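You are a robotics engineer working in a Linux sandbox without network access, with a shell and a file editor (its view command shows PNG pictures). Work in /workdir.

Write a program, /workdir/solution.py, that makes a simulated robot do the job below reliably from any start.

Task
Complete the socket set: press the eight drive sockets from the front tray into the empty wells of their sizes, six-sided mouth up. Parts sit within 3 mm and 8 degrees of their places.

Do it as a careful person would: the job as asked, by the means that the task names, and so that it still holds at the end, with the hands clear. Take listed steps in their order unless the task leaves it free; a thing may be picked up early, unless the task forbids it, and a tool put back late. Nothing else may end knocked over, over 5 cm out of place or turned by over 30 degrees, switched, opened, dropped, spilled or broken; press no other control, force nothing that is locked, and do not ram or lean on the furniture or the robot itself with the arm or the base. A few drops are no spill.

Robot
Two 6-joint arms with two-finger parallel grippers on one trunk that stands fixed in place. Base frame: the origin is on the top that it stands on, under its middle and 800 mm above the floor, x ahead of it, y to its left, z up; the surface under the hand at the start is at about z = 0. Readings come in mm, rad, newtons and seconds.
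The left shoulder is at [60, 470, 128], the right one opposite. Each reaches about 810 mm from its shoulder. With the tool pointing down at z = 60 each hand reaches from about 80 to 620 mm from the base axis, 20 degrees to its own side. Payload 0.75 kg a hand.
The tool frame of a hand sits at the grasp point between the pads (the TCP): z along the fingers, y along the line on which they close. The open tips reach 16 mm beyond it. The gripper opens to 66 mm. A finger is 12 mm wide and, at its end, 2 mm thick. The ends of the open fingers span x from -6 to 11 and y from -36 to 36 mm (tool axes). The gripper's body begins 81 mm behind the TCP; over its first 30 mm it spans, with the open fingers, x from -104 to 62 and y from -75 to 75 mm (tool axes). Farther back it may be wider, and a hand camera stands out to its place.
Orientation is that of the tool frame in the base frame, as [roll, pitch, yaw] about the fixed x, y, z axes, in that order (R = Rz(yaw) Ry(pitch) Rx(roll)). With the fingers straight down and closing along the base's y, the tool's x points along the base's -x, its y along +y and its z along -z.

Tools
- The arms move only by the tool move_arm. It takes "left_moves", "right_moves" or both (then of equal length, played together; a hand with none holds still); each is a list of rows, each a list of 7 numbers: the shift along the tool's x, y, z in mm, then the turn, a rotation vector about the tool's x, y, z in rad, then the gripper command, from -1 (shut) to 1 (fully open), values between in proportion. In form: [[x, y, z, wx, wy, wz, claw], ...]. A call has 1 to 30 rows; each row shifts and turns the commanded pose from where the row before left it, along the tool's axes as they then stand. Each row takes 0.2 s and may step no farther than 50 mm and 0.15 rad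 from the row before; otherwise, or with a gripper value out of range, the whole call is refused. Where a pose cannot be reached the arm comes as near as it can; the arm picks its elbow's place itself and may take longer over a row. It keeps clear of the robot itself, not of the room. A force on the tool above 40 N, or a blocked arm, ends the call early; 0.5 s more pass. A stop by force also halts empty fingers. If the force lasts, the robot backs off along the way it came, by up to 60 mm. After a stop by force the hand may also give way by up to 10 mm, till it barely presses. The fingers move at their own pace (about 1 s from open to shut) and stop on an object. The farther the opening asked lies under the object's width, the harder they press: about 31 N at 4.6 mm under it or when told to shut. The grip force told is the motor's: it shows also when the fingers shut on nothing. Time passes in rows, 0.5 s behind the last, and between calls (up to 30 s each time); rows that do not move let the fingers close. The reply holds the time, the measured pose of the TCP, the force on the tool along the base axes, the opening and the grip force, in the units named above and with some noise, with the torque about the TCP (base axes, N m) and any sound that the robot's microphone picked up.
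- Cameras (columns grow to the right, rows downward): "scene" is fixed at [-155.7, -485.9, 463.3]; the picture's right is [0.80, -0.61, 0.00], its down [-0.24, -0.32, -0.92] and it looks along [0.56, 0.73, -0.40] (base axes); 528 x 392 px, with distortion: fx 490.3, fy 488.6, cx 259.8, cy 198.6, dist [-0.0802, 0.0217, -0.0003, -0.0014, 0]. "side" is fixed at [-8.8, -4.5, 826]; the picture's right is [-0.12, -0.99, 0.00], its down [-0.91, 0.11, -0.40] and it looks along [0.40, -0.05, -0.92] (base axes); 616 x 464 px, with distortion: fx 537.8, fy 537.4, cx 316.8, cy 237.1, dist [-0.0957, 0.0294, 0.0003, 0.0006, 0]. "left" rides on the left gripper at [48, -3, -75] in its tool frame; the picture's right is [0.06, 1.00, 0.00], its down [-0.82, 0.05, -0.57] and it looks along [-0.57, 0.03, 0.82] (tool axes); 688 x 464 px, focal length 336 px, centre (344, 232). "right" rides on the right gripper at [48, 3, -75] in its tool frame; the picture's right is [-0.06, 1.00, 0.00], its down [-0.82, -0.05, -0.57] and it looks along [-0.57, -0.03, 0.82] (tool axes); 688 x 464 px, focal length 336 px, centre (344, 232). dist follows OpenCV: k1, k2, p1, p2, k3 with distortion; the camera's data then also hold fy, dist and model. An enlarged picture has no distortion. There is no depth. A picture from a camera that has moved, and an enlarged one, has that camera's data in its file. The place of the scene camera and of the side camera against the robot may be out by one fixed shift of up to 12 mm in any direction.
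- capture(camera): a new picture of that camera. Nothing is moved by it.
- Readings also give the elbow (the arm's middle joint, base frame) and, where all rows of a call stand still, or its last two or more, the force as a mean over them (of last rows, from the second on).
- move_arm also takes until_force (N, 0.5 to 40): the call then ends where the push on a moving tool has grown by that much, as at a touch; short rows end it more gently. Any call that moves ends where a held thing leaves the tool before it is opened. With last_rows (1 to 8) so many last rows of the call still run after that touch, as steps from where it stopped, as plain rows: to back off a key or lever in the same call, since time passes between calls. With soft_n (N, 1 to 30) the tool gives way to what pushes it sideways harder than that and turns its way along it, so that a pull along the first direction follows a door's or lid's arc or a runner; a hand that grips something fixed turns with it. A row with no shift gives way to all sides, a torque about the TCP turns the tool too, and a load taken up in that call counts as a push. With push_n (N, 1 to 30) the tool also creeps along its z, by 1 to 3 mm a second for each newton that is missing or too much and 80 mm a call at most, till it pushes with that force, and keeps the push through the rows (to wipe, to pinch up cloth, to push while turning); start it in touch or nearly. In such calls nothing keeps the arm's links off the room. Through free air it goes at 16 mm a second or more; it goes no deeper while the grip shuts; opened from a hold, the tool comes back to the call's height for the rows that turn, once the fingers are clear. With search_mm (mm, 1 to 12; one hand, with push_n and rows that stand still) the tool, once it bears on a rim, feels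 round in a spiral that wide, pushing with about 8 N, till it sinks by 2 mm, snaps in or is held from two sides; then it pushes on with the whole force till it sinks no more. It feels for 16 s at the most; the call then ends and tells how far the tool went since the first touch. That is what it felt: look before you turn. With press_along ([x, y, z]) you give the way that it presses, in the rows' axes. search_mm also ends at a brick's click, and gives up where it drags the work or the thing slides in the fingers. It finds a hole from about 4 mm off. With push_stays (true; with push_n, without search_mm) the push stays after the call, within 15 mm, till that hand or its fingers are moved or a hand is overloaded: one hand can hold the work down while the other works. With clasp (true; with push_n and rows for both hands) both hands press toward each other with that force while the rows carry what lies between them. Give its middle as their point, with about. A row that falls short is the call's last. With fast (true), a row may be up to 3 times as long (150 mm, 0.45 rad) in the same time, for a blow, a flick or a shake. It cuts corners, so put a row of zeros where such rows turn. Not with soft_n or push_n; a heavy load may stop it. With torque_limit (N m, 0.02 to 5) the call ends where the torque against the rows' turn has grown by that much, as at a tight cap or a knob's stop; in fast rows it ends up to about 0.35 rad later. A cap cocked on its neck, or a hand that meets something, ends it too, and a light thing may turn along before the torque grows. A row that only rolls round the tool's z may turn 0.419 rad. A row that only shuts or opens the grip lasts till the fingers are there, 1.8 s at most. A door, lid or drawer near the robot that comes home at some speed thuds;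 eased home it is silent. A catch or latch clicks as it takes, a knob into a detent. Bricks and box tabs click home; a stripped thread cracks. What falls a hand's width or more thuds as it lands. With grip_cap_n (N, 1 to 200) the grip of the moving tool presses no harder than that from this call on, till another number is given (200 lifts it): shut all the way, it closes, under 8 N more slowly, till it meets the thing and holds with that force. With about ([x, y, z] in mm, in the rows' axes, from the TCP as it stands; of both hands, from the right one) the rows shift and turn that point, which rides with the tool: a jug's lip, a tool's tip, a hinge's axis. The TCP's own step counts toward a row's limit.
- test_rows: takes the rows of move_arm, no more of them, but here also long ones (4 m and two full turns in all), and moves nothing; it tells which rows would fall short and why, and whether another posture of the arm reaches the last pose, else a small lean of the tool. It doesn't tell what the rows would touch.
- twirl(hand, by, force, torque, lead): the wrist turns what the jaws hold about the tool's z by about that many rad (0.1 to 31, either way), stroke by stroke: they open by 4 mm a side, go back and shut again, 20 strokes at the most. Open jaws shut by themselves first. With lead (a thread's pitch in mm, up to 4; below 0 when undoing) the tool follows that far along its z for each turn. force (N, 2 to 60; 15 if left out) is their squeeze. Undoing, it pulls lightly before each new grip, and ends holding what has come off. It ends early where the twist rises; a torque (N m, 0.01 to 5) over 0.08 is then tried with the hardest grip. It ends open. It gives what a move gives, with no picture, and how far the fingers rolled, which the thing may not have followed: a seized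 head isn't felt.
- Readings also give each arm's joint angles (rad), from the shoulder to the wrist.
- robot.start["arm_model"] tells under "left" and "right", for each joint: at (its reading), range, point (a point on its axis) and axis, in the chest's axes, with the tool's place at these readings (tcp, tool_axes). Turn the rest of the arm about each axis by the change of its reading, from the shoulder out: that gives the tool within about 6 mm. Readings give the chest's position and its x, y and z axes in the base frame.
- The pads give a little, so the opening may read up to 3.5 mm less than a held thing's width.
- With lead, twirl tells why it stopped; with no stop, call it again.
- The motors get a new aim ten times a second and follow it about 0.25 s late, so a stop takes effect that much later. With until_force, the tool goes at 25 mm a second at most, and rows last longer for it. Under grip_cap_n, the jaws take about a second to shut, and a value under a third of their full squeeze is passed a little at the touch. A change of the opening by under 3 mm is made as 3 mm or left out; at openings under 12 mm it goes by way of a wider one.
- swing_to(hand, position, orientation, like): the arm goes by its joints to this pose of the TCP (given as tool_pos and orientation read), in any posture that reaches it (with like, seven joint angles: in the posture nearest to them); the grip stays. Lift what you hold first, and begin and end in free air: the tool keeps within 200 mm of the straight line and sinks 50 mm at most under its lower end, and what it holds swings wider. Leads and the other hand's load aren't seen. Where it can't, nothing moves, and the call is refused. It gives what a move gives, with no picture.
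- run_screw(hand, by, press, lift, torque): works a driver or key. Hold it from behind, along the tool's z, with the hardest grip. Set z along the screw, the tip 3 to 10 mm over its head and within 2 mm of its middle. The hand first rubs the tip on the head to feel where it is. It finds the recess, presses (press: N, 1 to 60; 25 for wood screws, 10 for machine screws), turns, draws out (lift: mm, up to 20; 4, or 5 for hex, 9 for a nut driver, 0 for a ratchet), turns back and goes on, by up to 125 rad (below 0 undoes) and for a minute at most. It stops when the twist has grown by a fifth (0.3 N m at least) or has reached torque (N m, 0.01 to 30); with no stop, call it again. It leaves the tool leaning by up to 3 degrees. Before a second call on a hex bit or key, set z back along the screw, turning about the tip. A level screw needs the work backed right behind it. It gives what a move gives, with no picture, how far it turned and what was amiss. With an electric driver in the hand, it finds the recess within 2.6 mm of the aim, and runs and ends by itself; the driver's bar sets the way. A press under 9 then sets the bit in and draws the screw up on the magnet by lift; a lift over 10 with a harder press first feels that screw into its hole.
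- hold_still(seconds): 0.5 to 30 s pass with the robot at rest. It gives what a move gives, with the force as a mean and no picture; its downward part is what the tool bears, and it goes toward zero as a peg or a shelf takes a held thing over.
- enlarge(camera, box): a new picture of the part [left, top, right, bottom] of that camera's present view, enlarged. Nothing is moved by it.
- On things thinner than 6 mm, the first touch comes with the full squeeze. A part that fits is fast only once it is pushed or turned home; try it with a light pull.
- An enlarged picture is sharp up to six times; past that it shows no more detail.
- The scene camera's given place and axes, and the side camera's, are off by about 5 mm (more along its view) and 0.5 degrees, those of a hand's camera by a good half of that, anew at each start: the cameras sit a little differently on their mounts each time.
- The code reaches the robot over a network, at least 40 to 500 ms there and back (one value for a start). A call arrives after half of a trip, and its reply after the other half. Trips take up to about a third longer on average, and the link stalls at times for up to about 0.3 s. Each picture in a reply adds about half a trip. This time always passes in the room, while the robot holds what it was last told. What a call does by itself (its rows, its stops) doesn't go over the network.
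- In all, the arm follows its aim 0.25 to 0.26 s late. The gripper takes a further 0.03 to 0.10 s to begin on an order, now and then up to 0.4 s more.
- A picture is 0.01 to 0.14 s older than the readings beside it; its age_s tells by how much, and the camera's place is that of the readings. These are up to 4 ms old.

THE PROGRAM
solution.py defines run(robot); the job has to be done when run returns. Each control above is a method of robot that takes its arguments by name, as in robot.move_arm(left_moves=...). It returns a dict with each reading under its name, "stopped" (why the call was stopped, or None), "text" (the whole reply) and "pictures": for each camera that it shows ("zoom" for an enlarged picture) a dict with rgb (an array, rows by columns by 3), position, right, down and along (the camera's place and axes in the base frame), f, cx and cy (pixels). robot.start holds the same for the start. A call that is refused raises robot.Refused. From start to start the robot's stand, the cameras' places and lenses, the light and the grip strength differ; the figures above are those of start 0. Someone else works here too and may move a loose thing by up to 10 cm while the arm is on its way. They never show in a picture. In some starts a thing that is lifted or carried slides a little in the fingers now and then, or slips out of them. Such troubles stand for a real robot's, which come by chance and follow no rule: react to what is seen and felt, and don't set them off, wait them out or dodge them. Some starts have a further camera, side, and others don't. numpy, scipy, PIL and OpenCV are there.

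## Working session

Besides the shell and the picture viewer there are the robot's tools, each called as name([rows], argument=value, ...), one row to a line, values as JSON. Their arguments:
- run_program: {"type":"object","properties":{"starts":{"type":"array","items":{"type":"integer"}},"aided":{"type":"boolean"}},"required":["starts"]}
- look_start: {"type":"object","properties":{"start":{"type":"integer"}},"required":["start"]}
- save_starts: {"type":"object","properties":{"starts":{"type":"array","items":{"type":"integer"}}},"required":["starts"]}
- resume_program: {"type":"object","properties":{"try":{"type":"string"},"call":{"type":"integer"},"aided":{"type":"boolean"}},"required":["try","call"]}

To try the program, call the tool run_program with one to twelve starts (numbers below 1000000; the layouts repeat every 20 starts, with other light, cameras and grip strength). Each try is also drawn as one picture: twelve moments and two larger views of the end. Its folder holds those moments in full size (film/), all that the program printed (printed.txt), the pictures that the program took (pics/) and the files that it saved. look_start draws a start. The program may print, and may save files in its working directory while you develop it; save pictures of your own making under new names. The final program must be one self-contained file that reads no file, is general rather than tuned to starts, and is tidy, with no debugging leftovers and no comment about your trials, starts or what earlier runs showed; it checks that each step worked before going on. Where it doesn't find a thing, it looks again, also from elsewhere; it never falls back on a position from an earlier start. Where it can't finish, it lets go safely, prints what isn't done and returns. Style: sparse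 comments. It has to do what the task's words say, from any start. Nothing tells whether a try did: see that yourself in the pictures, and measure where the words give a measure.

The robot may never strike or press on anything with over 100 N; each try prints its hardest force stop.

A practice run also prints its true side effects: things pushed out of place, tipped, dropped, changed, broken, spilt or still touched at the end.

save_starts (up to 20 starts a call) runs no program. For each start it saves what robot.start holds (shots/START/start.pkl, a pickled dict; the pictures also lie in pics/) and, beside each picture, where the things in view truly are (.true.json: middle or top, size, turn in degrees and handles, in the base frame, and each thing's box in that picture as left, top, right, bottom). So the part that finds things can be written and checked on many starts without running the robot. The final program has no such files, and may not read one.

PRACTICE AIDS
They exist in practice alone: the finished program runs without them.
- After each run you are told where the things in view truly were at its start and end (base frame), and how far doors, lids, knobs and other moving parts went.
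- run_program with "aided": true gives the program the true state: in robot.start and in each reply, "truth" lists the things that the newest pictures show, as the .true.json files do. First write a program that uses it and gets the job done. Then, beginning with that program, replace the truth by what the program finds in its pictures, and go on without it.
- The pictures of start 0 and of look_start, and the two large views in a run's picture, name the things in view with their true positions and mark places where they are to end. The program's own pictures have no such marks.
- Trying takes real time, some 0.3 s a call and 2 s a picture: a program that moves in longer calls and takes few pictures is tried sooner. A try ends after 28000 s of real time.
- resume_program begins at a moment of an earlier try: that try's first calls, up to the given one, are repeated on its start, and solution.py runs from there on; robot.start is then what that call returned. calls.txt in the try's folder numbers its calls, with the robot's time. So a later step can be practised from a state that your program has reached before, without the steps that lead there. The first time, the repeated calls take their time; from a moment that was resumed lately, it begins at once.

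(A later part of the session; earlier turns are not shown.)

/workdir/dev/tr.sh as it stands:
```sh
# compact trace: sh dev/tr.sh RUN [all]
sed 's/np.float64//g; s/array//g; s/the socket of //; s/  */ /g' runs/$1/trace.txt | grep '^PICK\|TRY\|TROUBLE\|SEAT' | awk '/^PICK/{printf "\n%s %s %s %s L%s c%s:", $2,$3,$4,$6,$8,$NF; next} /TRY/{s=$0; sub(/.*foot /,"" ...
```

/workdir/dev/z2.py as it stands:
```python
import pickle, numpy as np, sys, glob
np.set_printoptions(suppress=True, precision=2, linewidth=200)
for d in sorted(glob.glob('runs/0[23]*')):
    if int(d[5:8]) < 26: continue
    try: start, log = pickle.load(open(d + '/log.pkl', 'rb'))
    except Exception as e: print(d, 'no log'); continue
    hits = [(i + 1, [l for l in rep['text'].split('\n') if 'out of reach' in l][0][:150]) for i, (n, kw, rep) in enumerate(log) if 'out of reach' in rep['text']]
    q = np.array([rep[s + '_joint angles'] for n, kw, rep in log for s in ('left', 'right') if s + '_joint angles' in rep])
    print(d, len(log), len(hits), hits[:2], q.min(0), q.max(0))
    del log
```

run_program(starts=[20,23,24,25,26,27,28,29,31,32])

```text
start 20: the program ran to its end; ended at 1058 s after 642 calls; force stops 0; side effects: none; picture: runs/034_start20/film.png
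truly, at the start (base frame, mm): three-eighths drive socket middle [311.0, 108.0, 23.0], turned -90.0 degrees; three-eighths drive socket middle [310.0, -64.0, 23.0], turned -90.0 degrees; three-eighths drive socket middle [310.0, 22.0, 23.0], turned 83.0 degrees; three-eighths drive socket middle [329.0, 151.0, 21.0], turned 83.0 degrees; three-eighths drive socket middle [310.0, -150.0, 21.0], turned 78.0 degrees; three-eighths drive socket middle [328.0, -21.0, 21.0], turned 87.0 degrees; quarter drive socket middle [329.0, 65.0, 20.0], turned 80.0 degrees; quarter drive socket middle [320.0, -116.0, 20.0], turned -9.0 degrees; small ratchet reversing lever middle [401.0, 144.0, 36.0], turned to -24.0 degrees (shut -24.0, open 24.0); small ratchet release button middle [402.0, 163.0, 36.0], slid to -0.0 (shut 0.0, open 2.0); nylon pouch middle [433.0, -106.0, 28.0]; small ratchet middle [402.0, 102.0, 30.0], turned -90.0 degrees; quarter drive socket middle [342.0, -218.0, 26.0], turned 153.0 degrees; quarter drive socket middle [309.0, -218.0, 26.0], turned -12.0 degrees; quarter drive socket middle [307.0, 220.0, 26.0], turned -105.0 degrees; quarter drive socket middle [360.0, -218.0, 26.0], turned 87.0 degrees
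truly, at the end (base frame, mm): three-eighths drive socket middle [507.0, 30.0, 23.0], turned -76.0 degrees; three-eighths drive socket middle [509.0, 97.0, 23.0], turned -124.0 degrees; three-eighths drive socket middle [510.0, -56.0, 23.0], turned 111.0 degrees; three-eighths drive socket middle [511.0, 174.0, 25.0], turned 41.0 degrees; three-eighths drive socket middle [513.0, -151.0, 25.0], turned 120.0 degrees; three-eighths drive socket middle [488.0, 217.0, 25.0], turned 94.0 degrees; quarter drive socket middle [325.0, -218.0, 26.0], turned 16.0 degrees; quarter drive socket middle [279.0, 220.0, 26.0], turned 54.0 degrees; flange nut middle [310.0, 282.0, 23.0], turned -90.0 degrees; wide stud washer middle [310.0, 282.0, 19.0], turned -90.0 degrees; steel parts dish middle [320.0, -430.0, 21.0], turned -90.0 degrees; quarter drive socket middle [279.0, -218.0, 26.0], turned -173.0 degrees; quarter drive socket middle [294.0, -218.0, 26.0], turned 159.0 degrees; quarter drive socket middle [309.0, -218.0, 26.0], turned -12.0 degrees; quarter drive socket middle [264.0, -218.0, 26.0], turned -21.0 degrees; quarter drive socket middle [342.0, -218.0, 26.0], turned 153.0 degrees
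truly, parts that move: small ratchet reversing lever turns from -24 (shut) to 24 (open) degrees: -24 at the start, -24 to -24 on the way, -24 at the end; small ratchet release button slides from 0 (shut) to 2 (open) mm: -0 at the start, -0 to -0 on the way, -0 at the end; large ratchet release button slides from 0 (shut) to 2 (open) mm: -0 at the start, -0 to -0 on the way, -0 at the end; large ratchet reversing lever turns from -24 (shut) to 24 (open) degrees: -24 at the start, -24 to -24 on the way, -24 at the end
the socket of 25 x 30 mm goes back for a new grasp
a move fell short: out of reach
the socket of 14 x 27 mm goes back for a new grasp
all 8 sockets are seated

start 23: the program ran to its end; ended at 812 s after 471 calls; force stops 0; side effects: none; picture: runs/034_start23/film.png
truly, at the start (base frame, mm): three-eighths drive socket middle [311.0, 108.0, 23.0], turned -90.0 degrees; three-eighths drive socket middle [310.0, -64.0, 23.0], turned -90.0 degrees; three-eighths drive socket middle [310.0, 22.0, 23.0], turned 83.0 degrees; three-eighths drive socket middle [329.0, 151.0, 21.0], turned 83.0 degrees; three-eighths drive socket middle [310.0, -150.0, 21.0], turned 78.0 degrees; three-eighths drive socket middle [328.0, -21.0, 21.0], turned 87.0 degrees; quarter drive socket middle [329.0, 65.0, 20.0], turned 80.0 degrees; quarter drive socket middle [320.0, -116.0, 20.0], turned -9.0 degrees; nylon pouch middle [433.0, -106.0, 28.0]; quarter drive socket middle [342.0, -218.0, 26.0], turned 153.0 degrees; quarter drive socket middle [309.0, -218.0, 26.0], turned -12.0 degrees; quarter drive socket middle [360.0, -218.0, 26.0], turned 87.0 degrees; quarter drive socket middle [294.0, -218.0, 26.0], turned 159.0 degrees; small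 ratchet reversing lever middle [401.0, 144.0, 36.0], turned to -24.0 degrees (shut -24.0, open 24.0); quarter drive socket middle [279.0, -218.0, 26.0], turned -173.0 degrees; small ratchet release button middle [402.0, 163.0, 36.0], slid to -0.0 (shut 0.0, open 2.0)
truly, at the end (base frame, mm): three-eighths drive socket middle [508.0, 30.0, 23.0], turned -78.0 degrees; three-eighths drive socket middle [509.0, 97.0, 23.0], turned -120.0 degrees; three-eighths drive socket middle [509.0, -56.0, 23.0], turned 108.0 degrees; three-eighths drive socket middle [512.0, 175.0, 25.0], turned 41.0 degrees; three-eighths drive socket middle [513.0, -151.0, 25.0], turned 120.0 degrees; three-eighths drive socket middle [488.0, 218.0, 25.0], turned 149.0 degrees; quarter drive socket middle [325.0, -218.0, 26.0], turned 15.0 degrees; quarter drive socket middle [278.0, 221.0, 26.0], turned 54.0 degrees; flange nut middle [310.0, 282.0, 23.0], turned -90.0 degrees; wide stud washer middle [310.0, 282.0, 19.0], turned -90.0 degrees; quarter drive socket middle [279.0, -218.0, 26.0], turned -173.0 degrees; quarter drive socket middle [294.0, -218.0, 26.0], turned 159.0 degrees; quarter drive socket middle [292.0, 220.0, 26.0], turned 36.0 degrees; steel parts dish middle [320.0, -430.0, 21.0], turned -90.0 degrees; quarter drive socket middle [264.0, 220.0, 26.0], turned 98.0 degrees; quarter drive socket middle [307.0, 220.0, 26.0], turned -105.0 degrees
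truly, parts that move: small ratchet reversing lever turns from -24 (shut) to 24 (open) degrees: -24 at the start, -24 to -24 on the way, -24 at the end; small ratchet release button slides from 0 (shut) to 2 (open) mm: -0 at the start, -0 to -0 on the way, -0 at the end; large ratchet release button slides from 0 (shut) to 2 (open) mm: -0 at the start, -0 to -0 on the way, -0 at the end; large ratchet reversing lever turns from -24 (shut) to 24 (open) degrees: -24 at the start, -24 to -24 on the way, -24 at the end
all 8 sockets are seated

start 24: the program ran to its end; ended at 914 s after 564 calls; force stops 0; side effects: none; picture: runs/034_start24/film.png
truly, at the start (base frame, mm): three-eighths drive socket middle [261.0, 58.0, 23.0], turned -90.0 degrees; three-eighths drive socket middle [260.0, -114.0, 23.0], turned -90.0 degrees; three-eighths drive socket middle [260.0, -28.0, 23.0], turned 83.0 degrees; three-eighths drive socket middle [279.0, 101.0, 21.0], turned 83.0 degrees; three-eighths drive socket middle [260.0, -200.0, 21.0], turned 78.0 degrees; three-eighths drive socket middle [278.0, -71.0, 21.0], turned 87.0 degrees; quarter drive socket middle [279.0, 15.0, 20.0], turned 80.0 degrees; quarter drive socket middle [270.0, -166.0, 20.0], turned -9.0 degrees; small ratchet reversing lever middle [351.0, 94.0, 36.0], turned to -24.0 degrees (shut -24.0, open 24.0); small ratchet release button middle [352.0, 113.0, 36.0], slid to -0.0 (shut 0.0, open 2.0); small ratchet middle [352.0, 52.0, 30.0], turned -90.0 degrees; large ratchet reversing lever middle [419.0, 92.0, 36.0], turned to -24.0 degrees (shut -24.0, open 24.0); large ratchet release button middle [421.0, 116.0, 36.0], slid to -0.0 (shut 0.0, open 2.0); quarter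 drive socket middle [329.0, 170.0, 26.0], turned -42.0 degrees; quarter drive socket middle [351.0, 168.0, 26.0], turned 150.0 degrees; quarter drive socket middle [310.0, 170.0, 26.0], turned 89.0 degrees
truly, at the end (base frame, mm): three-eighths drive socket middle [458.0, -20.0, 23.0], turned -64.0 degrees; three-eighths drive socket middle [458.0, 46.0, 23.0], turned -110.0 degrees; three-eighths drive socket middle [460.0, -106.0, 23.0], turned 105.0 degrees; three-eighths drive socket middle [462.0, 124.0, 25.0], turned 57.0 degrees; three-eighths drive socket middle [463.0, -201.0, 25.0], turned 119.0 degrees; three-eighths drive socket middle [438.0, 167.0, 25.0], turned 150.0 degrees; quarter drive socket middle [275.0, -268.0, 26.0], turned 16.0 degrees; quarter drive socket middle [228.0, 171.0, 26.0], turned 21.0 degrees; quarter drive socket middle [259.0, -268.0, 26.0], turned -12.0 degrees; quarter drive socket middle [292.0, -268.0, 26.0], turned 153.0 degrees; quarter drive socket middle [244.0, -268.0, 26.0], turned 159.0 degrees; quarter drive socket middle [310.0, -268.0, 26.0], turned 87.0 degrees; quarter drive socket middle [229.0, -268.0, 26.0], turned -173.0 degrees; quarter drive socket middle [329.0, -268.0, 26.0], turned -115.0 degrees; quarter drive socket middle [214.0, -268.0, 26.0], turned -21.0 degrees; quarter drive socket middle [350.0, -268.0, 26.0], turned 6.0 degrees
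truly, parts that move: small ratchet reversing lever turns from -24 (shut) to 24 (open) degrees: -24 at the start, -24 to -24 on the way, -24 at the end; small ratchet release button slides from 0 (shut) to 2 (open) mm: -0 at the start, -0 to -0 on the way, -0 at the end; large ratchet reversing lever turns from -24 (shut) to 24 (open) degrees: -24 at the start, -24 to -24 on the way, -24 at the end; large ratchet release button slides from 0 (shut) to 2 (open) mm: -0 at the start, -0 to -0 on the way, -0 at the end
the socket of 11 x 25 mm goes back for a new grasp
a move fell short: out of reach
all 8 sockets are seated

start 25: the program ran to its end; ended at 882 s after 457 calls; force stops 0; side effects: none; picture: runs/034_start25/film.png
truly, at the start (base frame, mm): three-eighths drive socket middle [261.0, 108.0, 23.0], turned -90.0 degrees; three-eighths drive socket middle [260.0, -64.0, 23.0], turned -90.0 degrees; three-eighths drive socket middle [260.0, 22.0, 23.0], turned 83.0 degrees; three-eighths drive socket middle [279.0, 151.0, 21.0], turned 83.0 degrees; three-eighths drive socket middle [260.0, -150.0, 21.0], turned 78.0 degrees; three-eighths drive socket middle [278.0, -21.0, 21.0], turned 87.0 degrees; quarter drive socket middle [279.0, 65.0, 20.0], turned 80.0 degrees; quarter drive socket middle [270.0, -116.0, 20.0], turned -9.0 degrees; small ratchet reversing lever middle [351.0, 144.0, 36.0], turned to -24.0 degrees (shut -24.0, open 24.0); small ratchet release button middle [352.0, 163.0, 36.0], slid to -0.0 (shut 0.0, open 2.0); small ratchet middle [352.0, 102.0, 30.0], turned -90.0 degrees; quarter drive socket middle [310.0, 220.0, 26.0], turned 89.0 degrees; quarter drive socket middle [329.0, 220.0, 26.0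], turned -42.0 degrees; quarter drive socket middle [291.0, 220.0, 26.0], turned 88.0 degrees; quarter drive socket middle [351.0, 218.0, 26.0], turned 150.0 degrees; quarter drive socket middle [274.0, 220.0, 26.0], turned 90.0 degrees
truly, at the end (base frame, mm): three-eighths drive socket middle [458.0, 30.0, 23.0], turned -123.0 degrees; three-eighths drive socket middle [458.0, 97.0, 23.0], turned -110.0 degrees; three-eighths drive socket middle [459.0, -56.0, 23.0], turned 100.0 degrees; three-eighths drive socket middle [462.0, 174.0, 25.0], turned 47.0 degrees; three-eighths drive socket middle [463.0, -151.0, 25.0], turned 107.0 degrees; three-eighths drive socket middle [438.0, 217.0, 25.0], turned 148.0 degrees; quarter drive socket middle [275.0, -218.0, 26.0], turned 11.0 degrees; quarter drive socket middle [228.0, 220.0, 26.0], turned 63.0 degrees; flange nut middle [260.0, 282.0, 23.0], turned -90.0 degrees; wide stud washer middle [260.0, 282.0, 19.0], turned -90.0 degrees; flange nut middle [371.0, 278.0, 23.0], turned -90.0 degrees; steel parts dish middle [270.0, -430.0, 21.0], turned -90.0 degrees; quarter drive socket middle [292.0, -218.0, 26.0], turned 153.0 degrees; quarter drive socket middle [310.0, -218.0, 26.0], turned 87.0 degrees; wide stud washer middle [371.0, 278.0, 19.0], turned -90.0 degrees; quarter drive socket middle [329.0, -218.0, 26.0], turned -115.0 degrees
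truly, parts that move: small ratchet reversing lever turns from -24 (shut) to 24 (open) degrees: -24 at the start, -24 to -24 on the way, -24 at the end; small ratchet release button slides from 0 (shut) to 2 (open) mm: -0 at the start, -0 to -0 on the way, -0 at the end; large ratchet release button slides from 0 (shut) to 2 (open) mm: -0 at the start, -0 to -0 on the way, -0 at the end; large ratchet reversing lever turns from -24 (shut) to 24 (open) degrees: -24 at the start, -24 to -24 on the way, -24 at the end
all 8 sockets are seated

start 26: the program ran to its end; ended at 800 s after 448 calls; force stops 0; side effects: none; picture: runs/034_start26/film.png
truly, at the start (base frame, mm): three-eighths drive socket middle [311.0, 108.0, 23.0], turned -90.0 degrees; three-eighths drive socket middle [310.0, -64.0, 23.0], turned -90.0 degrees; three-eighths drive socket middle [310.0, 22.0, 23.0], turned 83.0 degrees; three-eighths drive socket middle [329.0, 151.0, 21.0], turned 83.0 degrees; three-eighths drive socket middle [310.0, -150.0, 21.0], turned 78.0 degrees; three-eighths drive socket middle [328.0, -21.0, 21.0], turned 87.0 degrees; quarter drive socket middle [329.0, 65.0, 20.0], turned 80.0 degrees; quarter drive socket middle [320.0, -116.0, 20.0], turned -9.0 degrees; nylon pouch middle [433.0, -106.0, 28.0]; quarter drive socket middle [342.0, -218.0, 26.0], turned 153.0 degrees; quarter drive socket middle [309.0, -218.0, 26.0], turned -12.0 degrees; quarter drive socket middle [360.0, -218.0, 26.0], turned 87.0 degrees; quarter drive socket middle [294.0, -218.0, 26.0], turned 159.0 degrees; quarter drive socket middle [379.0, -218.0, 26.0], turned -115.0 degrees; quarter drive socket middle [279.0, -218.0, 26.0], turned -173.0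 degrees; quarter drive socket middle [400.0, -218.0, 26.0], turned 6.0 degrees
truly, at the end (base frame, mm): three-eighths drive socket middle [508.0, 29.0, 23.0], turned -55.0 degrees; three-eighths drive socket middle [509.0, 97.0, 23.0], turned -122.0 degrees; three-eighths drive socket middle [509.0, -56.0, 23.0], turned 104.0 degrees; three-eighths drive socket middle [512.0, 175.0, 25.0], turned 40.0 degrees; three-eighths drive socket middle [513.0, -151.0, 25.0], turned 120.0 degrees; three-eighths drive socket middle [488.0, 217.0, 25.0], turned 149.0 degrees; quarter drive socket middle [325.0, -218.0, 26.0], turned 12.0 degrees; quarter drive socket middle [278.0, 220.0, 26.0], turned 51.0 degrees; flange nut middle [310.0, 282.0, 23.0], turned -90.0 degrees; wide stud washer middle [310.0, 282.0, 19.0], turned -90.0 degrees; quarter drive socket middle [294.0, -218.0, 26.0], turned 159.0 degrees; steel parts dish middle [320.0, -430.0, 21.0], turned -90.0 degrees; quarter drive socket middle [279.0, -218.0, 26.0], turned -173.0 degrees; quarter drive socket middle [309.0, -218.0, 26.0], turned -12.0 degrees; quarter drive socket middle [264.0, -218.0, 26.0], turned -21.0 degrees; quarter drive socket middle [342.0, -218.0, 26.0], turned 153.0 degrees
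truly, parts that move: small ratchet reversing lever turns from -24 (shut) to 24 (open) degrees: -24 at the start, -24 to -24 on the way, -24 at the end; small ratchet release button slides from 0 (shut) to 2 (open) mm: -0 at the start, -0 to -0 on the way, -0 at the end; large ratchet release button slides from 0 (shut) to 2 (open) mm: -0 at the start, -0 to -0 on the way, -0 at the end; large ratchet reversing lever turns from -24 (shut) to 24 (open) degrees: -24 at the start, -24 to -24 on the way, -24 at the end
all 8 sockets are seated

start 27: the program ran to its end; ended at 1098 s after 646 calls; force stops 0; side effects: none; picture: runs/034_start27/film.png
truly, at the start (base frame, mm): three-eighths drive socket middle [261.0, 58.0, 23.0], turned -90.0 degrees; three-eighths drive socket middle [260.0, -114.0, 23.0], turned -90.0 degrees; three-eighths drive socket middle [260.0, -28.0, 23.0], turned 83.0 degrees; three-eighths drive socket middle [279.0, 101.0, 21.0], turned 83.0 degrees; three-eighths drive socket middle [260.0, -200.0, 21.0], turned 78.0 degrees; three-eighths drive socket middle [278.0, -71.0, 21.0], turned 87.0 degrees; quarter drive socket middle [279.0, 15.0, 20.0], turned 80.0 degrees; quarter drive socket middle [270.0, -166.0, 20.0], turned -9.0 degrees; small ratchet reversing lever middle [351.0, 94.0, 36.0], turned to -24.0 degrees (shut -24.0, open 24.0); small ratchet middle [352.0, 52.0, 30.0], turned -90.0 degrees; small ratchet release button middle [352.0, 113.0, 36.0], slid to -0.0 (shut 0.0, open 2.0); large ratchet reversing lever middle [419.0, 92.0, 36.0], turned to -24.0 degrees (shut -24.0, open 24.0); spinner handle middle [385.0, 43.0, 24.0], turned -102.0 degrees; large ratchet middle [420.0,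 31.0, 28.0], turned -90.0 degrees; large ratchet release button middle [421.0, 116.0, 36.0], slid to -0.0 (shut 0.0, open 2.0); quarter drive socket middle [351.0, 168.0, 26.0], turned 150.0 degrees
truly, at the end (base frame, mm): three-eighths drive socket middle [457.0, -20.0, 23.0], turned -68.0 degrees; three-eighths drive socket middle [458.0, 47.0, 23.0], turned -104.0 degrees; three-eighths drive socket middle [460.0, -106.0, 23.0], turned 102.0 degrees; three-eighths drive socket middle [462.0, 124.0, 25.0], turned 60.0 degrees; three-eighths drive socket middle [462.0, -202.0, 25.0], turned 121.0 degrees; three-eighths drive socket middle [438.0, 167.0, 25.0], turned 149.0 degrees; quarter drive socket middle [275.0, -269.0, 26.0], turned 4.0 degrees; quarter drive socket middle [228.0, 170.0, 26.0], turned 11.0 degrees; quarter drive socket middle [294.0, -268.0, 26.0], turned 153.0 degrees; quarter drive socket middle [310.0, -268.0, 26.0], turned 87.0 degrees; quarter drive socket middle [259.0, -268.0, 26.0], turned -12.0 degrees; quarter drive socket middle [244.0, -268.0, 26.0], turned 159.0 degrees; quarter drive socket middle [329.0, -268.0, 26.0], turned -115.0 degrees; quarter drive socket middle [229.0, -268.0, 26.0], turned -173.0 degrees; quarter drive socket middle [350.0, -268.0, 26.0], turned 6.0 degrees; quarter drive socket middle [214.0, -268.0, 26.0], turned -21.0 degrees
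truly, parts that move: small ratchet reversing lever turns from -24 (shut) to 24 (open) degrees: -24 at the start, -24 to -24 on the way, -24 at the end; small ratchet release button slides from 0 (shut) to 2 (open) mm: -0 at the start, -0 to -0 on the way, -0 at the end; large ratchet reversing lever turns from -24 (shut) to 24 (open) degrees: -24 at the start, -24 to -24 on the way, -24 at the end; large ratchet release button slides from 0 (shut) to 2 (open) mm: -0 at the start, -0 to -0 on the way, -0 at the end
the socket of 11 x 25 mm goes back for a new grasp
all 8 sockets are seated

start 28: the program ran to its end; ended at 726 s after 452 calls; force stops 0; side effects: none; picture: runs/034_start28/film.png
truly, at the start (base frame, mm): three-eighths drive socket middle [261.0, 108.0, 23.0], turned -90.0 degrees; three-eighths drive socket middle [260.0, -64.0, 23.0], turned -90.0 degrees; three-eighths drive socket middle [260.0, 22.0, 23.0], turned 83.0 degrees; three-eighths drive socket middle [279.0, 151.0, 21.0], turned 83.0 degrees; three-eighths drive socket middle [260.0, -150.0, 21.0], turned 78.0 degrees; three-eighths drive socket middle [278.0, -21.0, 21.0], turned 87.0 degrees; quarter drive socket middle [279.0, 65.0, 20.0], turned 80.0 degrees; quarter drive socket middle [270.0, -116.0, 20.0], turned -9.0 degrees; small ratchet release button middle [352.0, 163.0, 36.0], slid to -0.0 (shut 0.0, open 2.0); small ratchet reversing lever middle [351.0, 144.0, 36.0], turned to -24.0 degrees (shut -24.0, open 24.0); large ratchet release button middle [421.0, 166.0, 36.0], slid to -0.0 (shut 0.0, open 2.0); large ratchet reversing lever middle [419.0, 142.0, 36.0], turned to -24.0 degrees (shut -24.0, open 24.0); three-eighths drive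 socket middle [378.0, 219.0, 25.0], turned -111.0 degrees; nylon pouch middle [383.0, -106.0, 28.0]; quarter drive socket middle [351.0, 218.0, 26.0], turned 150.0 degrees; three-eighths drive socket middle [398.0, 218.0, 25.0], turned 164.0 degrees
truly, at the end (base frame, mm): three-eighths drive socket middle [458.0, 30.0, 23.0], turned -123.0 degrees; three-eighths drive socket middle [459.0, 97.0, 23.0], turned -112.0 degrees; three-eighths drive socket middle [460.0, -56.0, 23.0], turned 101.0 degrees; three-eighths drive socket middle [462.0, 174.0, 25.0], turned 51.0 degrees; three-eighths drive socket middle [463.0, -151.0, 25.0], turned 111.0 degrees; three-eighths drive socket middle [438.0, 217.0, 25.0], turned 151.0 degrees; quarter drive socket middle [275.0, -218.0, 26.0], turned 9.0 degrees; quarter drive socket middle [228.0, 220.0, 26.0], turned 77.0 degrees; flange nut middle [260.0, 282.0, 23.0], turned -90.0 degrees; wide stud washer middle [260.0, 282.0, 19.0], turned -90.0 degrees; flange nut middle [371.0, 278.0, 23.0], turned -90.0 degrees; wide stud washer middle [371.0, 278.0, 19.0], turned -90.0 degrees; steel parts dish middle [270.0, -430.0, 21.0], turned -90.0 degrees; quarter drive socket middle [292.0, -218.0, 26.0], turned 153.0 degrees; quarter drive socket middle [291.0, 220.0, 26.0], turned 88.0 degrees; quarter drive socket middle [274.0, 220.0, 26.0], turned 90.0 degrees
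truly, parts that move: small ratchet release button slides from 0 (shut) to 2 (open) mm: -0 at the start, -0 to -0 on the way, -0 at the end; small ratchet reversing lever turns from -24 (shut) to 24 (open) degrees: -24 at the start, -24 to -24 on the way, -24 at the end; large ratchet release button slides from 0 (shut) to 2 (open) mm: -0 at the start, -0 to -0 on the way, -0 at the end; large ratchet reversing lever turns from -24 (shut) to 24 (open) degrees: -24 at the start, -24 to -24 on the way, -24 at the end
all 8 sockets are seated

start 29: the program ran to its end; ended at 816 s after 534 calls; force stops 0; side effects: none; picture: runs/034_start29/film.png
truly, at the start (base frame, mm): three-eighths drive socket middle [311.0, 108.0, 23.0], turned -90.0 degrees; three-eighths drive socket middle [310.0, -64.0, 23.0], turned -90.0 degrees; three-eighths drive socket middle [310.0, 22.0, 23.0], turned 83.0 degrees; three-eighths drive socket middle [329.0, 151.0, 21.0], turned 83.0 degrees; three-eighths drive socket middle [310.0, -150.0, 21.0], turned 78.0 degrees; three-eighths drive socket middle [328.0, -21.0, 21.0], turned 87.0 degrees; quarter drive socket middle [329.0, 65.0, 20.0], turned 80.0 degrees; quarter drive socket middle [320.0, -116.0, 20.0], turned -9.0 degrees; small ratchet release button middle [402.0, 163.0, 36.0], slid to -0.0 (shut 0.0, open 2.0); small ratchet reversing lever middle [401.0, 144.0, 36.0], turned to -24.0 degrees (shut -24.0, open 24.0); quarter drive socket middle [379.0, 220.0, 26.0], turned -42.0 degrees; quarter drive socket middle [360.0, 220.0, 26.0], turned 89.0 degrees; quarter drive socket middle [401.0, 218.0, 26.0], turned 150.0 degrees; quarter drive socket middle [341.0, 220.0, 26.0], turned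 88.0 degrees; small ratchet middle [402.0, 102.0, 30.0], turned -90.0 degrees; quarter drive socket middle [324.0, 220.0, 26.0], turned 90.0 degrees
truly, at the end (base frame, mm): three-eighths drive socket middle [508.0, 30.0, 23.0], turned -99.0 degrees; three-eighths drive socket middle [509.0, 97.0, 23.0], turned -140.0 degrees; three-eighths drive socket middle [510.0, -56.0, 23.0], turned 106.0 degrees; three-eighths drive socket middle [512.0, 174.0, 25.0], turned 41.0 degrees; three-eighths drive socket middle [513.0, -151.0, 25.0], turned 120.0 degrees; three-eighths drive socket middle [488.0, 218.0, 25.0], turned 153.0 degrees; quarter drive socket middle [324.0, -218.0, 26.0], turned 18.0 degrees; quarter drive socket middle [278.0, 220.0, 26.0], turned 54.0 degrees; flange nut middle [310.0, 282.0, 23.0], turned -90.0 degrees; wide stud washer middle [310.0, 282.0, 19.0], turned -90.0 degrees; quarter drive socket middle [264.0, 220.0, 26.0], turned 98.0 degrees; quarter drive socket middle [292.0, 220.0, 26.0], turned 36.0 degrees; quarter drive socket middle [307.0, 220.0, 26.0], turned -105.0 degrees; steel parts dish middle [320.0, -430.0, 21.0], turned -90.0 degrees; quarter drive socket middle [324.0, 220.0, 26.0], turned 90.0 degrees; quarter drive socket middle [279.0, -218.0, 26.0], turned -173.0 degrees
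truly, parts that move: small ratchet release button slides from 0 (shut) to 2 (open) mm: -0 at the start, -0 to -0 on the way, -0 at the end; small ratchet reversing lever turns from -24 (shut) to 24 (open) degrees: -24 at the start, -24 to -24 on the way, -24 at the end; large ratchet release button slides from 0 (shut) to 2 (open) mm: -0 at the start, -0 to -0 on the way, -0 at the end; large ratchet reversing lever turns from -24 (shut) to 24 (open) degrees: -24 at the start, -24 to -24 on the way, -24 at the end
the socket of 25 x 30 mm goes back for a new grasp
a move fell short: out of reach
all 8 sockets are seated

start 31: the program ran to its end; ended at 950 s after 549 calls; force stops 0; side effects: none; picture: runs/034_start31/film.png
truly, at the start (base frame, mm): three-eighths drive socket middle [261.0, 108.0, 23.0], turned -90.0 degrees; three-eighths drive socket middle [260.0, -64.0, 23.0], turned -90.0 degrees; three-eighths drive socket middle [260.0, 22.0, 23.0], turned 83.0 degrees; three-eighths drive socket middle [279.0, 151.0, 21.0], turned 83.0 degrees; three-eighths drive socket middle [260.0, -150.0, 21.0], turned 78.0 degrees; three-eighths drive socket middle [278.0, -21.0, 21.0], turned 87.0 degrees; quarter drive socket middle [279.0, 65.0, 20.0], turned 80.0 degrees; quarter drive socket middle [270.0, -116.0, 20.0], turned -9.0 degrees; small ratchet reversing lever middle [351.0, 144.0, 36.0], turned to -24.0 degrees (shut -24.0, open 24.0); small ratchet release button middle [352.0, 163.0, 36.0], slid to -0.0 (shut 0.0, open 2.0); small ratchet middle [352.0, 102.0, 30.0], turned -90.0 degrees; large ratchet reversing lever middle [419.0, 142.0, 36.0], turned to -24.0 degrees (shut -24.0, open 24.0); nylon pouch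 middle [383.0, -106.0, 28.0]; quarter drive socket middle [329.0, -218.0, 26.0], turned -115.0 degrees; quarter drive socket middle [310.0, -218.0, 26.0], turned 87.0 degrees; large ratchet release button middle [421.0, 166.0, 36.0], slid to -0.0 (shut 0.0, open 2.0)
truly, at the end (base frame, mm): three-eighths drive socket middle [458.0, 29.0, 23.0], turned -123.0 degrees; three-eighths drive socket middle [459.0, 96.0, 23.0], turned -108.0 degrees; three-eighths drive socket middle [459.0, -56.0, 23.0], turned 101.0 degrees; three-eighths drive socket middle [462.0, 175.0, 25.0], turned 49.0 degrees; three-eighths drive socket middle [463.0, -151.0, 25.0], turned 107.0 degrees; three-eighths drive socket middle [437.0, 217.0, 25.0], turned 147.0 degrees; quarter drive socket middle [275.0, -219.0, 26.0], turned 9.0 degrees; quarter drive socket middle [228.0, 220.0, 26.0], turned 57.0 degrees; flange nut middle [260.0, 282.0, 23.0], turned -90.0 degrees; wide stud washer middle [260.0, 282.0, 19.0], turned -90.0 degrees; steel parts dish middle [270.0, -430.0, 21.0], turned -90.0 degrees; quarter drive socket middle [292.0, -218.0, 26.0], turned 153.0 degrees; quarter drive socket middle [310.0, -218.0, 26.0], turned 87.0 degrees; quarter drive socket middle [329.0, -218.0, 26.0], turned -115.0 degrees; quarter drive socket middle [259.0, -218.0, 26.0], turned -12.0 degrees; quarter drive socket middle [291.0, 220.0, 26.0], turned 88.0 degrees
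truly, parts that move: small ratchet reversing lever turns from -24 (shut) to 24 (open) degrees: -24 at the start, -24 to -24 on the way, -24 at the end; small ratchet release button slides from 0 (shut) to 2 (open) mm: -0 at the start, -0 to -0 on the way, -0 at the end; large ratchet reversing lever turns from -24 (shut) to 24 (open) degrees: -24 at the start, -24 to -24 on the way, -24 at the end; large ratchet release button slides from 0 (shut) to 2 (open) mm: -0 at the start, -0 to -0 on the way, -0 at the end
only 4 empty wells were found
all 8 sockets are seated

start 32: the program ran to its end; ended at 754 s after 473 calls; force stops 0; side effects: none; picture: runs/034_start32/film.png
truly, at the start (base frame, mm): three-eighths drive socket middle [261.0, 108.0, 23.0], turned -90.0 degrees; three-eighths drive socket middle [260.0, -64.0, 23.0], turned -90.0 degrees; three-eighths drive socket middle [260.0, 22.0, 23.0], turned 83.0 degrees; three-eighths drive socket middle [279.0, 151.0, 21.0], turned 83.0 degrees; three-eighths drive socket middle [260.0, -150.0, 21.0], turned 78.0 degrees; three-eighths drive socket middle [278.0, -21.0, 21.0], turned 87.0 degrees; quarter drive socket middle [279.0, 65.0, 20.0], turned 80.0 degrees; quarter drive socket middle [270.0, -116.0, 20.0], turned -9.0 degrees; quarter drive socket middle [310.0, -218.0, 26.0], turned 87.0 degrees; small ratchet reversing lever middle [351.0, 144.0, 36.0], turned to -24.0 degrees (shut -24.0, open 24.0); quarter drive socket middle [329.0, -218.0, 26.0], turned -115.0 degrees; quarter drive socket middle [292.0, -218.0, 26.0], turned 153.0 degrees; small ratchet release button middle [352.0, 163.0, 36.0], slid to -0.0 (shut 0.0, open 2.0); quarter drive socket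 middle [350.0, -218.0, 26.0], turned 6.0 degrees; nylon pouch middle [383.0, -106.0, 28.0]; quarter drive socket middle [259.0, -218.0, 26.0], turned -12.0 degrees
truly, at the end (base frame, mm): three-eighths drive socket middle [458.0, 30.0, 23.0], turned -122.0 degrees; three-eighths drive socket middle [458.0, 97.0, 23.0], turned -112.0 degrees; three-eighths drive socket middle [460.0, -56.0, 23.0], turned 100.0 degrees; three-eighths drive socket middle [462.0, 175.0, 25.0], turned 45.0 degrees; three-eighths drive socket middle [463.0, -151.0, 25.0], turned 112.0 degrees; three-eighths drive socket middle [437.0, 217.0, 25.0], turned 152.0 degrees; quarter drive socket middle [275.0, -218.0, 26.0], turned 10.0 degrees; quarter drive socket middle [228.0, 220.0, 26.0], turned 60.0 degrees; flange nut middle [260.0, 282.0, 23.0], turned -90.0 degrees; wide stud washer middle [260.0, 282.0, 19.0], turned -90.0 degrees; steel parts dish middle [270.0, -430.0, 21.0], turned -90.0 degrees; quarter drive socket middle [292.0, -218.0, 26.0], turned 153.0 degrees; quarter drive socket middle [310.0, -218.0, 26.0], turned 87.0 degrees; quarter drive socket middle [259.0, -218.0, 26.0], turned -12.0 degrees; quarter drive socket middle [244.0, -218.0, 26.0], turned 159.0 degrees; quarter drive socket middle [329.0, -218.0, 26.0], turned -115.0 degrees
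truly, parts that move: small ratchet reversing lever turns from -24 (shut) to 24 (open) degrees: -24 at the start, -24 to -24 on the way, -24 at the end; small ratchet release button slides from 0 (shut) to 2 (open) mm: -0 at the start, -0 to -0 on the way, -0 at the end; large ratchet release button slides from 0 (shut) to 2 (open) mm: -0 at the start, -0 to -0 on the way, -0 at the end; large ratchet reversing lever turns from -24 (shut) to 24 (open) degrees: -24 at the start, -24 to -24 on the way, -24 at the end
all 8 sockets are seated
```

```bash
cd /workdir; python dev/z2.py 2>&1 | grep 034 | cut -c1-330; for s in 20 24 27 29 31; do echo == $s; sh dev/tr.sh 034_start$s | cut -c1-260; done; grep '^well\|^case\|^lens\|TROUBLE' runs/034_start31/trace.txt | cut -c1-150
```

```text
runs/034_start20 642 1 [(114, 'left hand out of reach, approached as far as the arm can: row 2 (row 2: the arm is stretched; short by 4.0 mm and 0.017 rad)')] [ 0.47 -0.35  0.    0.24 -0.49  0.63 -1.01] [1.15 1.13 0.   2.2  0.26 1.97 1.31]
runs/034_start23 471 0 [] [ 0.49 -0.33  0.    0.73 -0.46  0.66 -1.06] [1.13 0.92 0.   2.18 0.14 1.69 1.23]
runs/034_start24 564 1 [(502, 'left hand out of reach, approached as far as the arm can: row 5 (row 5: the arm is stretched; short by 3.0 mm and 0.0 rad)')] [ 0.49 -0.35  0.    0.24 -0.09  0.99 -0.97] [1.21 1.   0.   2.14 0.28 2.07 1.13]
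runs/034_start25 457 0 [] [ 0.51 -0.32  0.    0.71 -0.42  0.87 -0.92] [1.25 0.93 0.   2.21 0.01 1.61 1.33]
runs/034_start26 448 0 [] [ 0.49 -0.33  0.    0.75 -0.46  0.73 -1.02] [1.14 0.92 0.   2.19 0.25 1.78 1.26]
runs/034_start27 646 0 [] [ 0.47 -0.33  0.    0.34 -0.11  0.92 -0.98] [1.24 0.94 0.   2.21 0.27 1.96 1.12]
runs/034_start28 452 0 [] [ 0.5  -0.33  0.    0.74 -0.35  0.87 -0.89] [1.23 0.92 0.   2.22 0.06 1.61 1.35]
runs/034_start29 534 1 [(155, 'left hand out of reach, approached as far as the arm can: row 14 (row 14: the arm is stretched; short by 5.0 mm and 0.0 rad)')] [ 0.47 -0.35  0.    0.25 -0.41  0.67 -0.97] [1.12 1.16 0.   2.2  0.32 1.88 1.32]
runs/034_start31 549 0 [] [ 0.5  -0.33  0.    0.7  -0.37  0.87 -0.84] [1.22 0.93 0.   2.23 0.05 1.64 1.43]
runs/034_start32 473 0 [] [ 0.5  -0.33  0.    0.74 -0.37  0.87 -0.9 ] [1.22 0.93 0.   2.22 0.04 1.83 1.33]
== 20

25 x 30 left L7 c73: [ 1.2 -2.3 -2.1] t 10.0 None call 105 !25 x 30 mm goes back for a new grasp call 110 !a move fell short: out of reach call 114
22 x 30 right L12 c141: [-0.1 1.1 -4.8] t 4.7 None call 171 S38.4
14 x 25 right L9 c188: [-0.1 -0.5 -5.1] t 4.5 None call 220 S36.7
18 x 27 right L0 c234: [ 0.1 0. -5. ] t 5.5 None call 265 S37.9
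14 x 27 left L0 c281: [-3.1 0.5 5.4] t 4.7 None call 299 [-3.2 0.8 5.6] t 5.0 None call 307 [-2.8 0.8 5.4] t 4.8 None call 313 [-3.2 0.9 5.6] t 4.6 None call 326 [-0.8 -0.4 5.4] t 4.4 None call 333 [-0.3 -1.6 1. ] t 4.4 None call 345 [-1.3 -0. 5.2] t 4.4 None 
28 x 30 left L19 c396: [ 0.7 0.2 -5.3] t 3.9 None call 431 S37.7
11 x 25 left L21 c447: [ 0. 0.9 -7.1] t 5.1 None call 482 S37.8
19 x 27 left L0 c495: [ 0.3 1.5 -4.8] t 4.5 None call 528 S37.5
14 x 27 left L0 c543: [ 0.3 0.7 -5.9] t 4.2 None call 578 S37.6
25 x 30 left L9 c591: [ 0.8 0.9 -6.1] t 4.7 None call 624 S37.7
== 24

14 x 27 left L5 c73: [-0.2 0.5 4.6] t 5.1 None call 98 [-0.2 -0.2 -5.7] t 5.3 None call 113 S38.0
20 x 27 left L0 c127: [ 0.8 -0.4 -0.3] t 5.1 None call 159 [ 0.1 -0.1 -1.2] t 4.7 None call 174 [ 0.9 -1.8 3.5] t 5.1 None call 184 [ 0.3 0.6 -5.9] t 4.2 None call 209 S38.2
25 x 30 left L15 c224: [ 1.1 -0.5 3.5] t 4.6 None call 252 [-0.6 1.7 -5.2] t 3.6 None call 266 S38.7
29 x 30 right L14 c282: [ 0.1 0.8 -5.5] t 4.9 None call 313 S39.5
23 x 30 right L0 c329: [ 0.9 1.6 -4.6] t 5.0 None call 359 S39.1
14 x 25 right L0 c372: [ 0.5 -0.1 -5. ] t 4.8 None call 404 S38.8
18 x 27 right L0 c416: [ 0.5 0.6 -5.7] t 5.3 None call 449 S38.5
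12 x 25 right L0 c460: !11 x 25 mm goes back for a new grasp call 470 !a move fell short: out of reach call 502
12 x 25 left L0 c515: [-0.2 0.2 -5.5] t 5.6 None call 549 S38.3
== 27

14 x 27 left L5 c71: [-0.8 1.5 5.2] t 4.7 None call 93 [-0.6 1. 5.1] t 4.6 None call 100 [ 0.2 -0.1 -7.3] t 4.7 None call 114 S37.8
25 x 30 left L14 c127: [ 0.3 -0.6 3.9] t 5.6 None call 153 [-0. -0.3 3.8] t 5.2 None call 164 [-1.1 0.8 -5.6] t 4.4 None call 177 S36.1
19 x 27 left L0 c192: [ 0.7 -0. 3.6] t 5.4 None call 219 [-0.2 -0.3 -5.1] t 4.6 None call 234 S38.0
28 x 30 right L10 c248: [1.9 0.6 3.6] t 5.4 None call 275 [-0.9 0.5 -6.9] t 4.5 None call 293 S36.7
22 x 30 right L0 c309: [-0.3 -0.2 -5.4] t 4.8 None call 340 S38.4
14 x 25 right L0 c355: [-0. -1.2 5. ] t 4.7 None call 387 [1.9 1.8 9.6] t 6.6 None call 392 [ 0.9 0.3 -1.3] t 5.1 None call 413 [ 1.9 -0.6 -1.5] t 7.5 None call 434 [ 0.4 3.7 -1. ] t 6.4 None call 457 [-1.1 -1.3 -5.8] t 5.5 None call 478 S38.0
18 x 27 right L0 c490: [0.2 0. 3.6] t 5.2 None call 515 [-0.4 -0.5 3.6] t 4.9 None call 525 [-1.4 -0.1 -4.7] t 4.1 None call 539 S37.9
11 x 25 right L0 c553: !11 x 25 mm goes back for a new grasp call 563
11 x 25 left L0 c595: [1.3 0.8 5.6] t 4.4 None call 619 [ 0. -0.4 -5. ] t 4.9 None call 631 S38.4
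== 29

12 x 25 left L21 c73: [-0.3 0.5 -7. ] t 5.5 None call 105 S37.8
25 x 30 left L7 c117: [ 2. -3.5 -2.4] t 14.3 None call 148 !25 x 30 mm goes back for a new grasp call 154 !a move fell short: out of reach call 155
14 x 25 right L9 c183: [-0.2 -0.3 5.3] t 4.6 None call 208 [3.3 0.9 0.2] t 5.9 None call 223 [-1.2 -0.3 -6.9] t 6.0 None call 238 S38.2
22 x 30 right L14 c251: [ 2.1 -0.6 -6.7] t 4.7 None call 283 S38.3
18 x 27 right L0 c299: [ 1.6 -0.5 -5.7] t 4.6 None call 333 S38.6
14 x 27 left L0 c346: [ 0.2 0.3 -7.3] t 4.7 None call 378 S37.8
19 x 27 left L0 c392: [ 1.7 0.8 -4.9] t 5.6 None call 424 S38.0
28 x 30 left L19 c439: [ 2. 0.4 -5.7] t 5.6 None call 472 S38.4
25 x 30 left L9 c488: [ 1.9 -0.3 -6.6] t 6.9 None call 518 S38.3
== 31
 !only 4 empty wells were found call 55
20 x 27 left L0 c125: [-0.3 0.7 3.9] t 5.2 None call 149 [-0. -1.2 -5.8] t 4.6 None call 168 S38.5
25 x 30 left L0 c179: [ 0.8 -0.9 -5. ] t 5.0 None call 208 S39.5 S39.1
14 x 27 left L0 c236: [-1.1 1.2 4.4] t 5.3 None call 262 [ 0. 0.3 -5.6] t 5.2 None call 276 S38.4
12 x 25 left L15 c290: [-0.9 0.9 5. ] t 4.9 None call 314 [ 0.1 -0.1 -5.5] t 5.7 None call 326 S38.0
28 x 30 left L9 c339: [ 0.1 -0.1 -5.3] t 4.7 None call 370 S39.2
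14 x 25 right L3 c385: [-0.1 -0.9 5.5] t 4.6 None call 411 [-0.1 1. -0.8] t 4.8 None call 424 [-1.8 -0.6 -6.4] t 5.3 None call 437 S38.7
23 x 30 right L2 c449: [ 1.3 0.4 -0.9] t 4.8 None call 477 [ 1. 0.4 -5.1] t 4.2 None call 491 S38.6
18 x 27 right L0 c503: [ 0.1 -0.4 -5.7] t 5.0 None call 533 S38.5
lens [ 49.58  -1.61 -78.58] [ 47.04  -2.39 -74.9 ]
lens [ 48.36   3.46 -81.75] [ 48.74   3.61 -75.15]
case 27 [1. 0.] [np.float64(-212.43383279516516), np.float64(220.40487441617546)] 454.295407831001
well [ 260.75 -210.97    0.  ] scores 0.66 0.53 d 12.2 depth 24.3 gap 18.4
well [ 358.61 -208.22    0.  ] scores 0.15 0.14 d 13.0 depth 26.7 gap 24.0
well [228.55 221.28   0.  ] scores 0.64 0.49 d 9.7 depth 24.4 gap 16.0
well [438.51 219.43   0.  ] scores 0.57 0.70 d 14.6 depth 26.3 gap 25.0
well [461.25  99.28   0.  ] scores 0.49 0.65 d 24.7 depth 29.8 gap 32.8
TROUBLE only 4 empty wells were found call 55
lens [ 49.6   -1.61 -78.57] [ 47.04  -2.39 -74.9 ]
lens [ 48.37   3.46 -81.75] [ 48.74   3.61 -75.15]
case 35 [ 1.   -0.02] [np.float64(-212.6645616055458), np.float64(223.49469240659238)] 453.56351817537313
well [ 266.23 -217.02    0.  ] scores 0.65 0.54 d 12.2 depth 24.4 gap 18.2
well [ 362.8  -214.33    0.  ] scores 0.14 0.18 d 18.5 depth 31.5 gap 24.1
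well [ 453.66 -152.46    0.  ] scores 0.57 0.69 d 16.7 depth 26.5 gap 24.4
well [451.04 -58.23   0.  ] scores 0.55 0.63 d 21.5 depth 29.6 gap 31.0
well [224.16 220.03   0.  ] scores 0.64 0.48 d 9.8 depth 25.0 gap 15.9
well [433.28 214.58   0.  ] scores 0.56 0.72 d 14.6 depth 26.5 gap 25.0
well [456.7  171.75   0.  ] scores 0.57 0.71 d 18.6 depth 26.6 gap 26.9
well [453.43  93.91   0.  ] scores 0.48 0.64 d 24.7 depth 30.0 gap 32.6
well [451.52  27.28   0.  ] scores 0.53 0.52 d 28.4 depth 29.6 gap 39.4
```

```bash
cd /workdir && cat dev/rp.py | head -60; cat dev/snap.py | head -30
```

```text
import pickle, glob, time, sys
import numpy as np
np.set_printoptions(suppress=True, linewidth=160, precision=2)
def load_src(g):
    for f in sorted(glob.glob('/workdir/src/*.py')):
        exec(compile(open(f).read(), f, 'exec'), g)
class Replay:
    class Refused(Exception): pass
        s.start, s.log = pickle.load(open(path + '/log.pkl', 'rb')); s.i = 0
    def __getattr__(s, name):
        def call(**kw):
            n, k, rep = s.log[s.i]; s.i += 1
            assert n == name, (n, name, s.i)
            return rep
        return call
def load_all(g, *files):
    load_src(g)
    for f in ('dev/hook.py',) + files: exec(compile(open('/workdir/' + f).read(), f, 'exec'), g)
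def pics_of(path):
    s, log = pickle.load(open(path + '/log.pkl', 'rb'))
    return [list(r['pictures'].values())[0] for n, k, r in log if r.get('pictures')]
"""replays a run with its own solution.py and pickles the job before every pick: runs/RUN/pickN.job"""
import sys, os
from rp import *
run = sys.argv[1]
g = {}
exec(compile(open('runs/%s/solution.py' % run).read(), 'sol', 'exec'), g)
g['VERBOSE'][0] = False; g['KEEP'] = lambda *a: None
rp = Replay('runs/' + run); robot = g['ROBOT'][0] = g['Rec'](rp)
of = g['Job'].fit
def fit(self, socket):
    socket.well.tries -= 1
    g['keep'](self, 'runs/%s/pick%d' % (run, rp.i))
    socket.well.tries += 1
    print(rp.i, [str(s)[14:] for s in self.sockets if s.well and not s.well.filled], flush=True)
    return of(self, socket)
g['Job'].fit = fit
g['Job'](robot).work()
```

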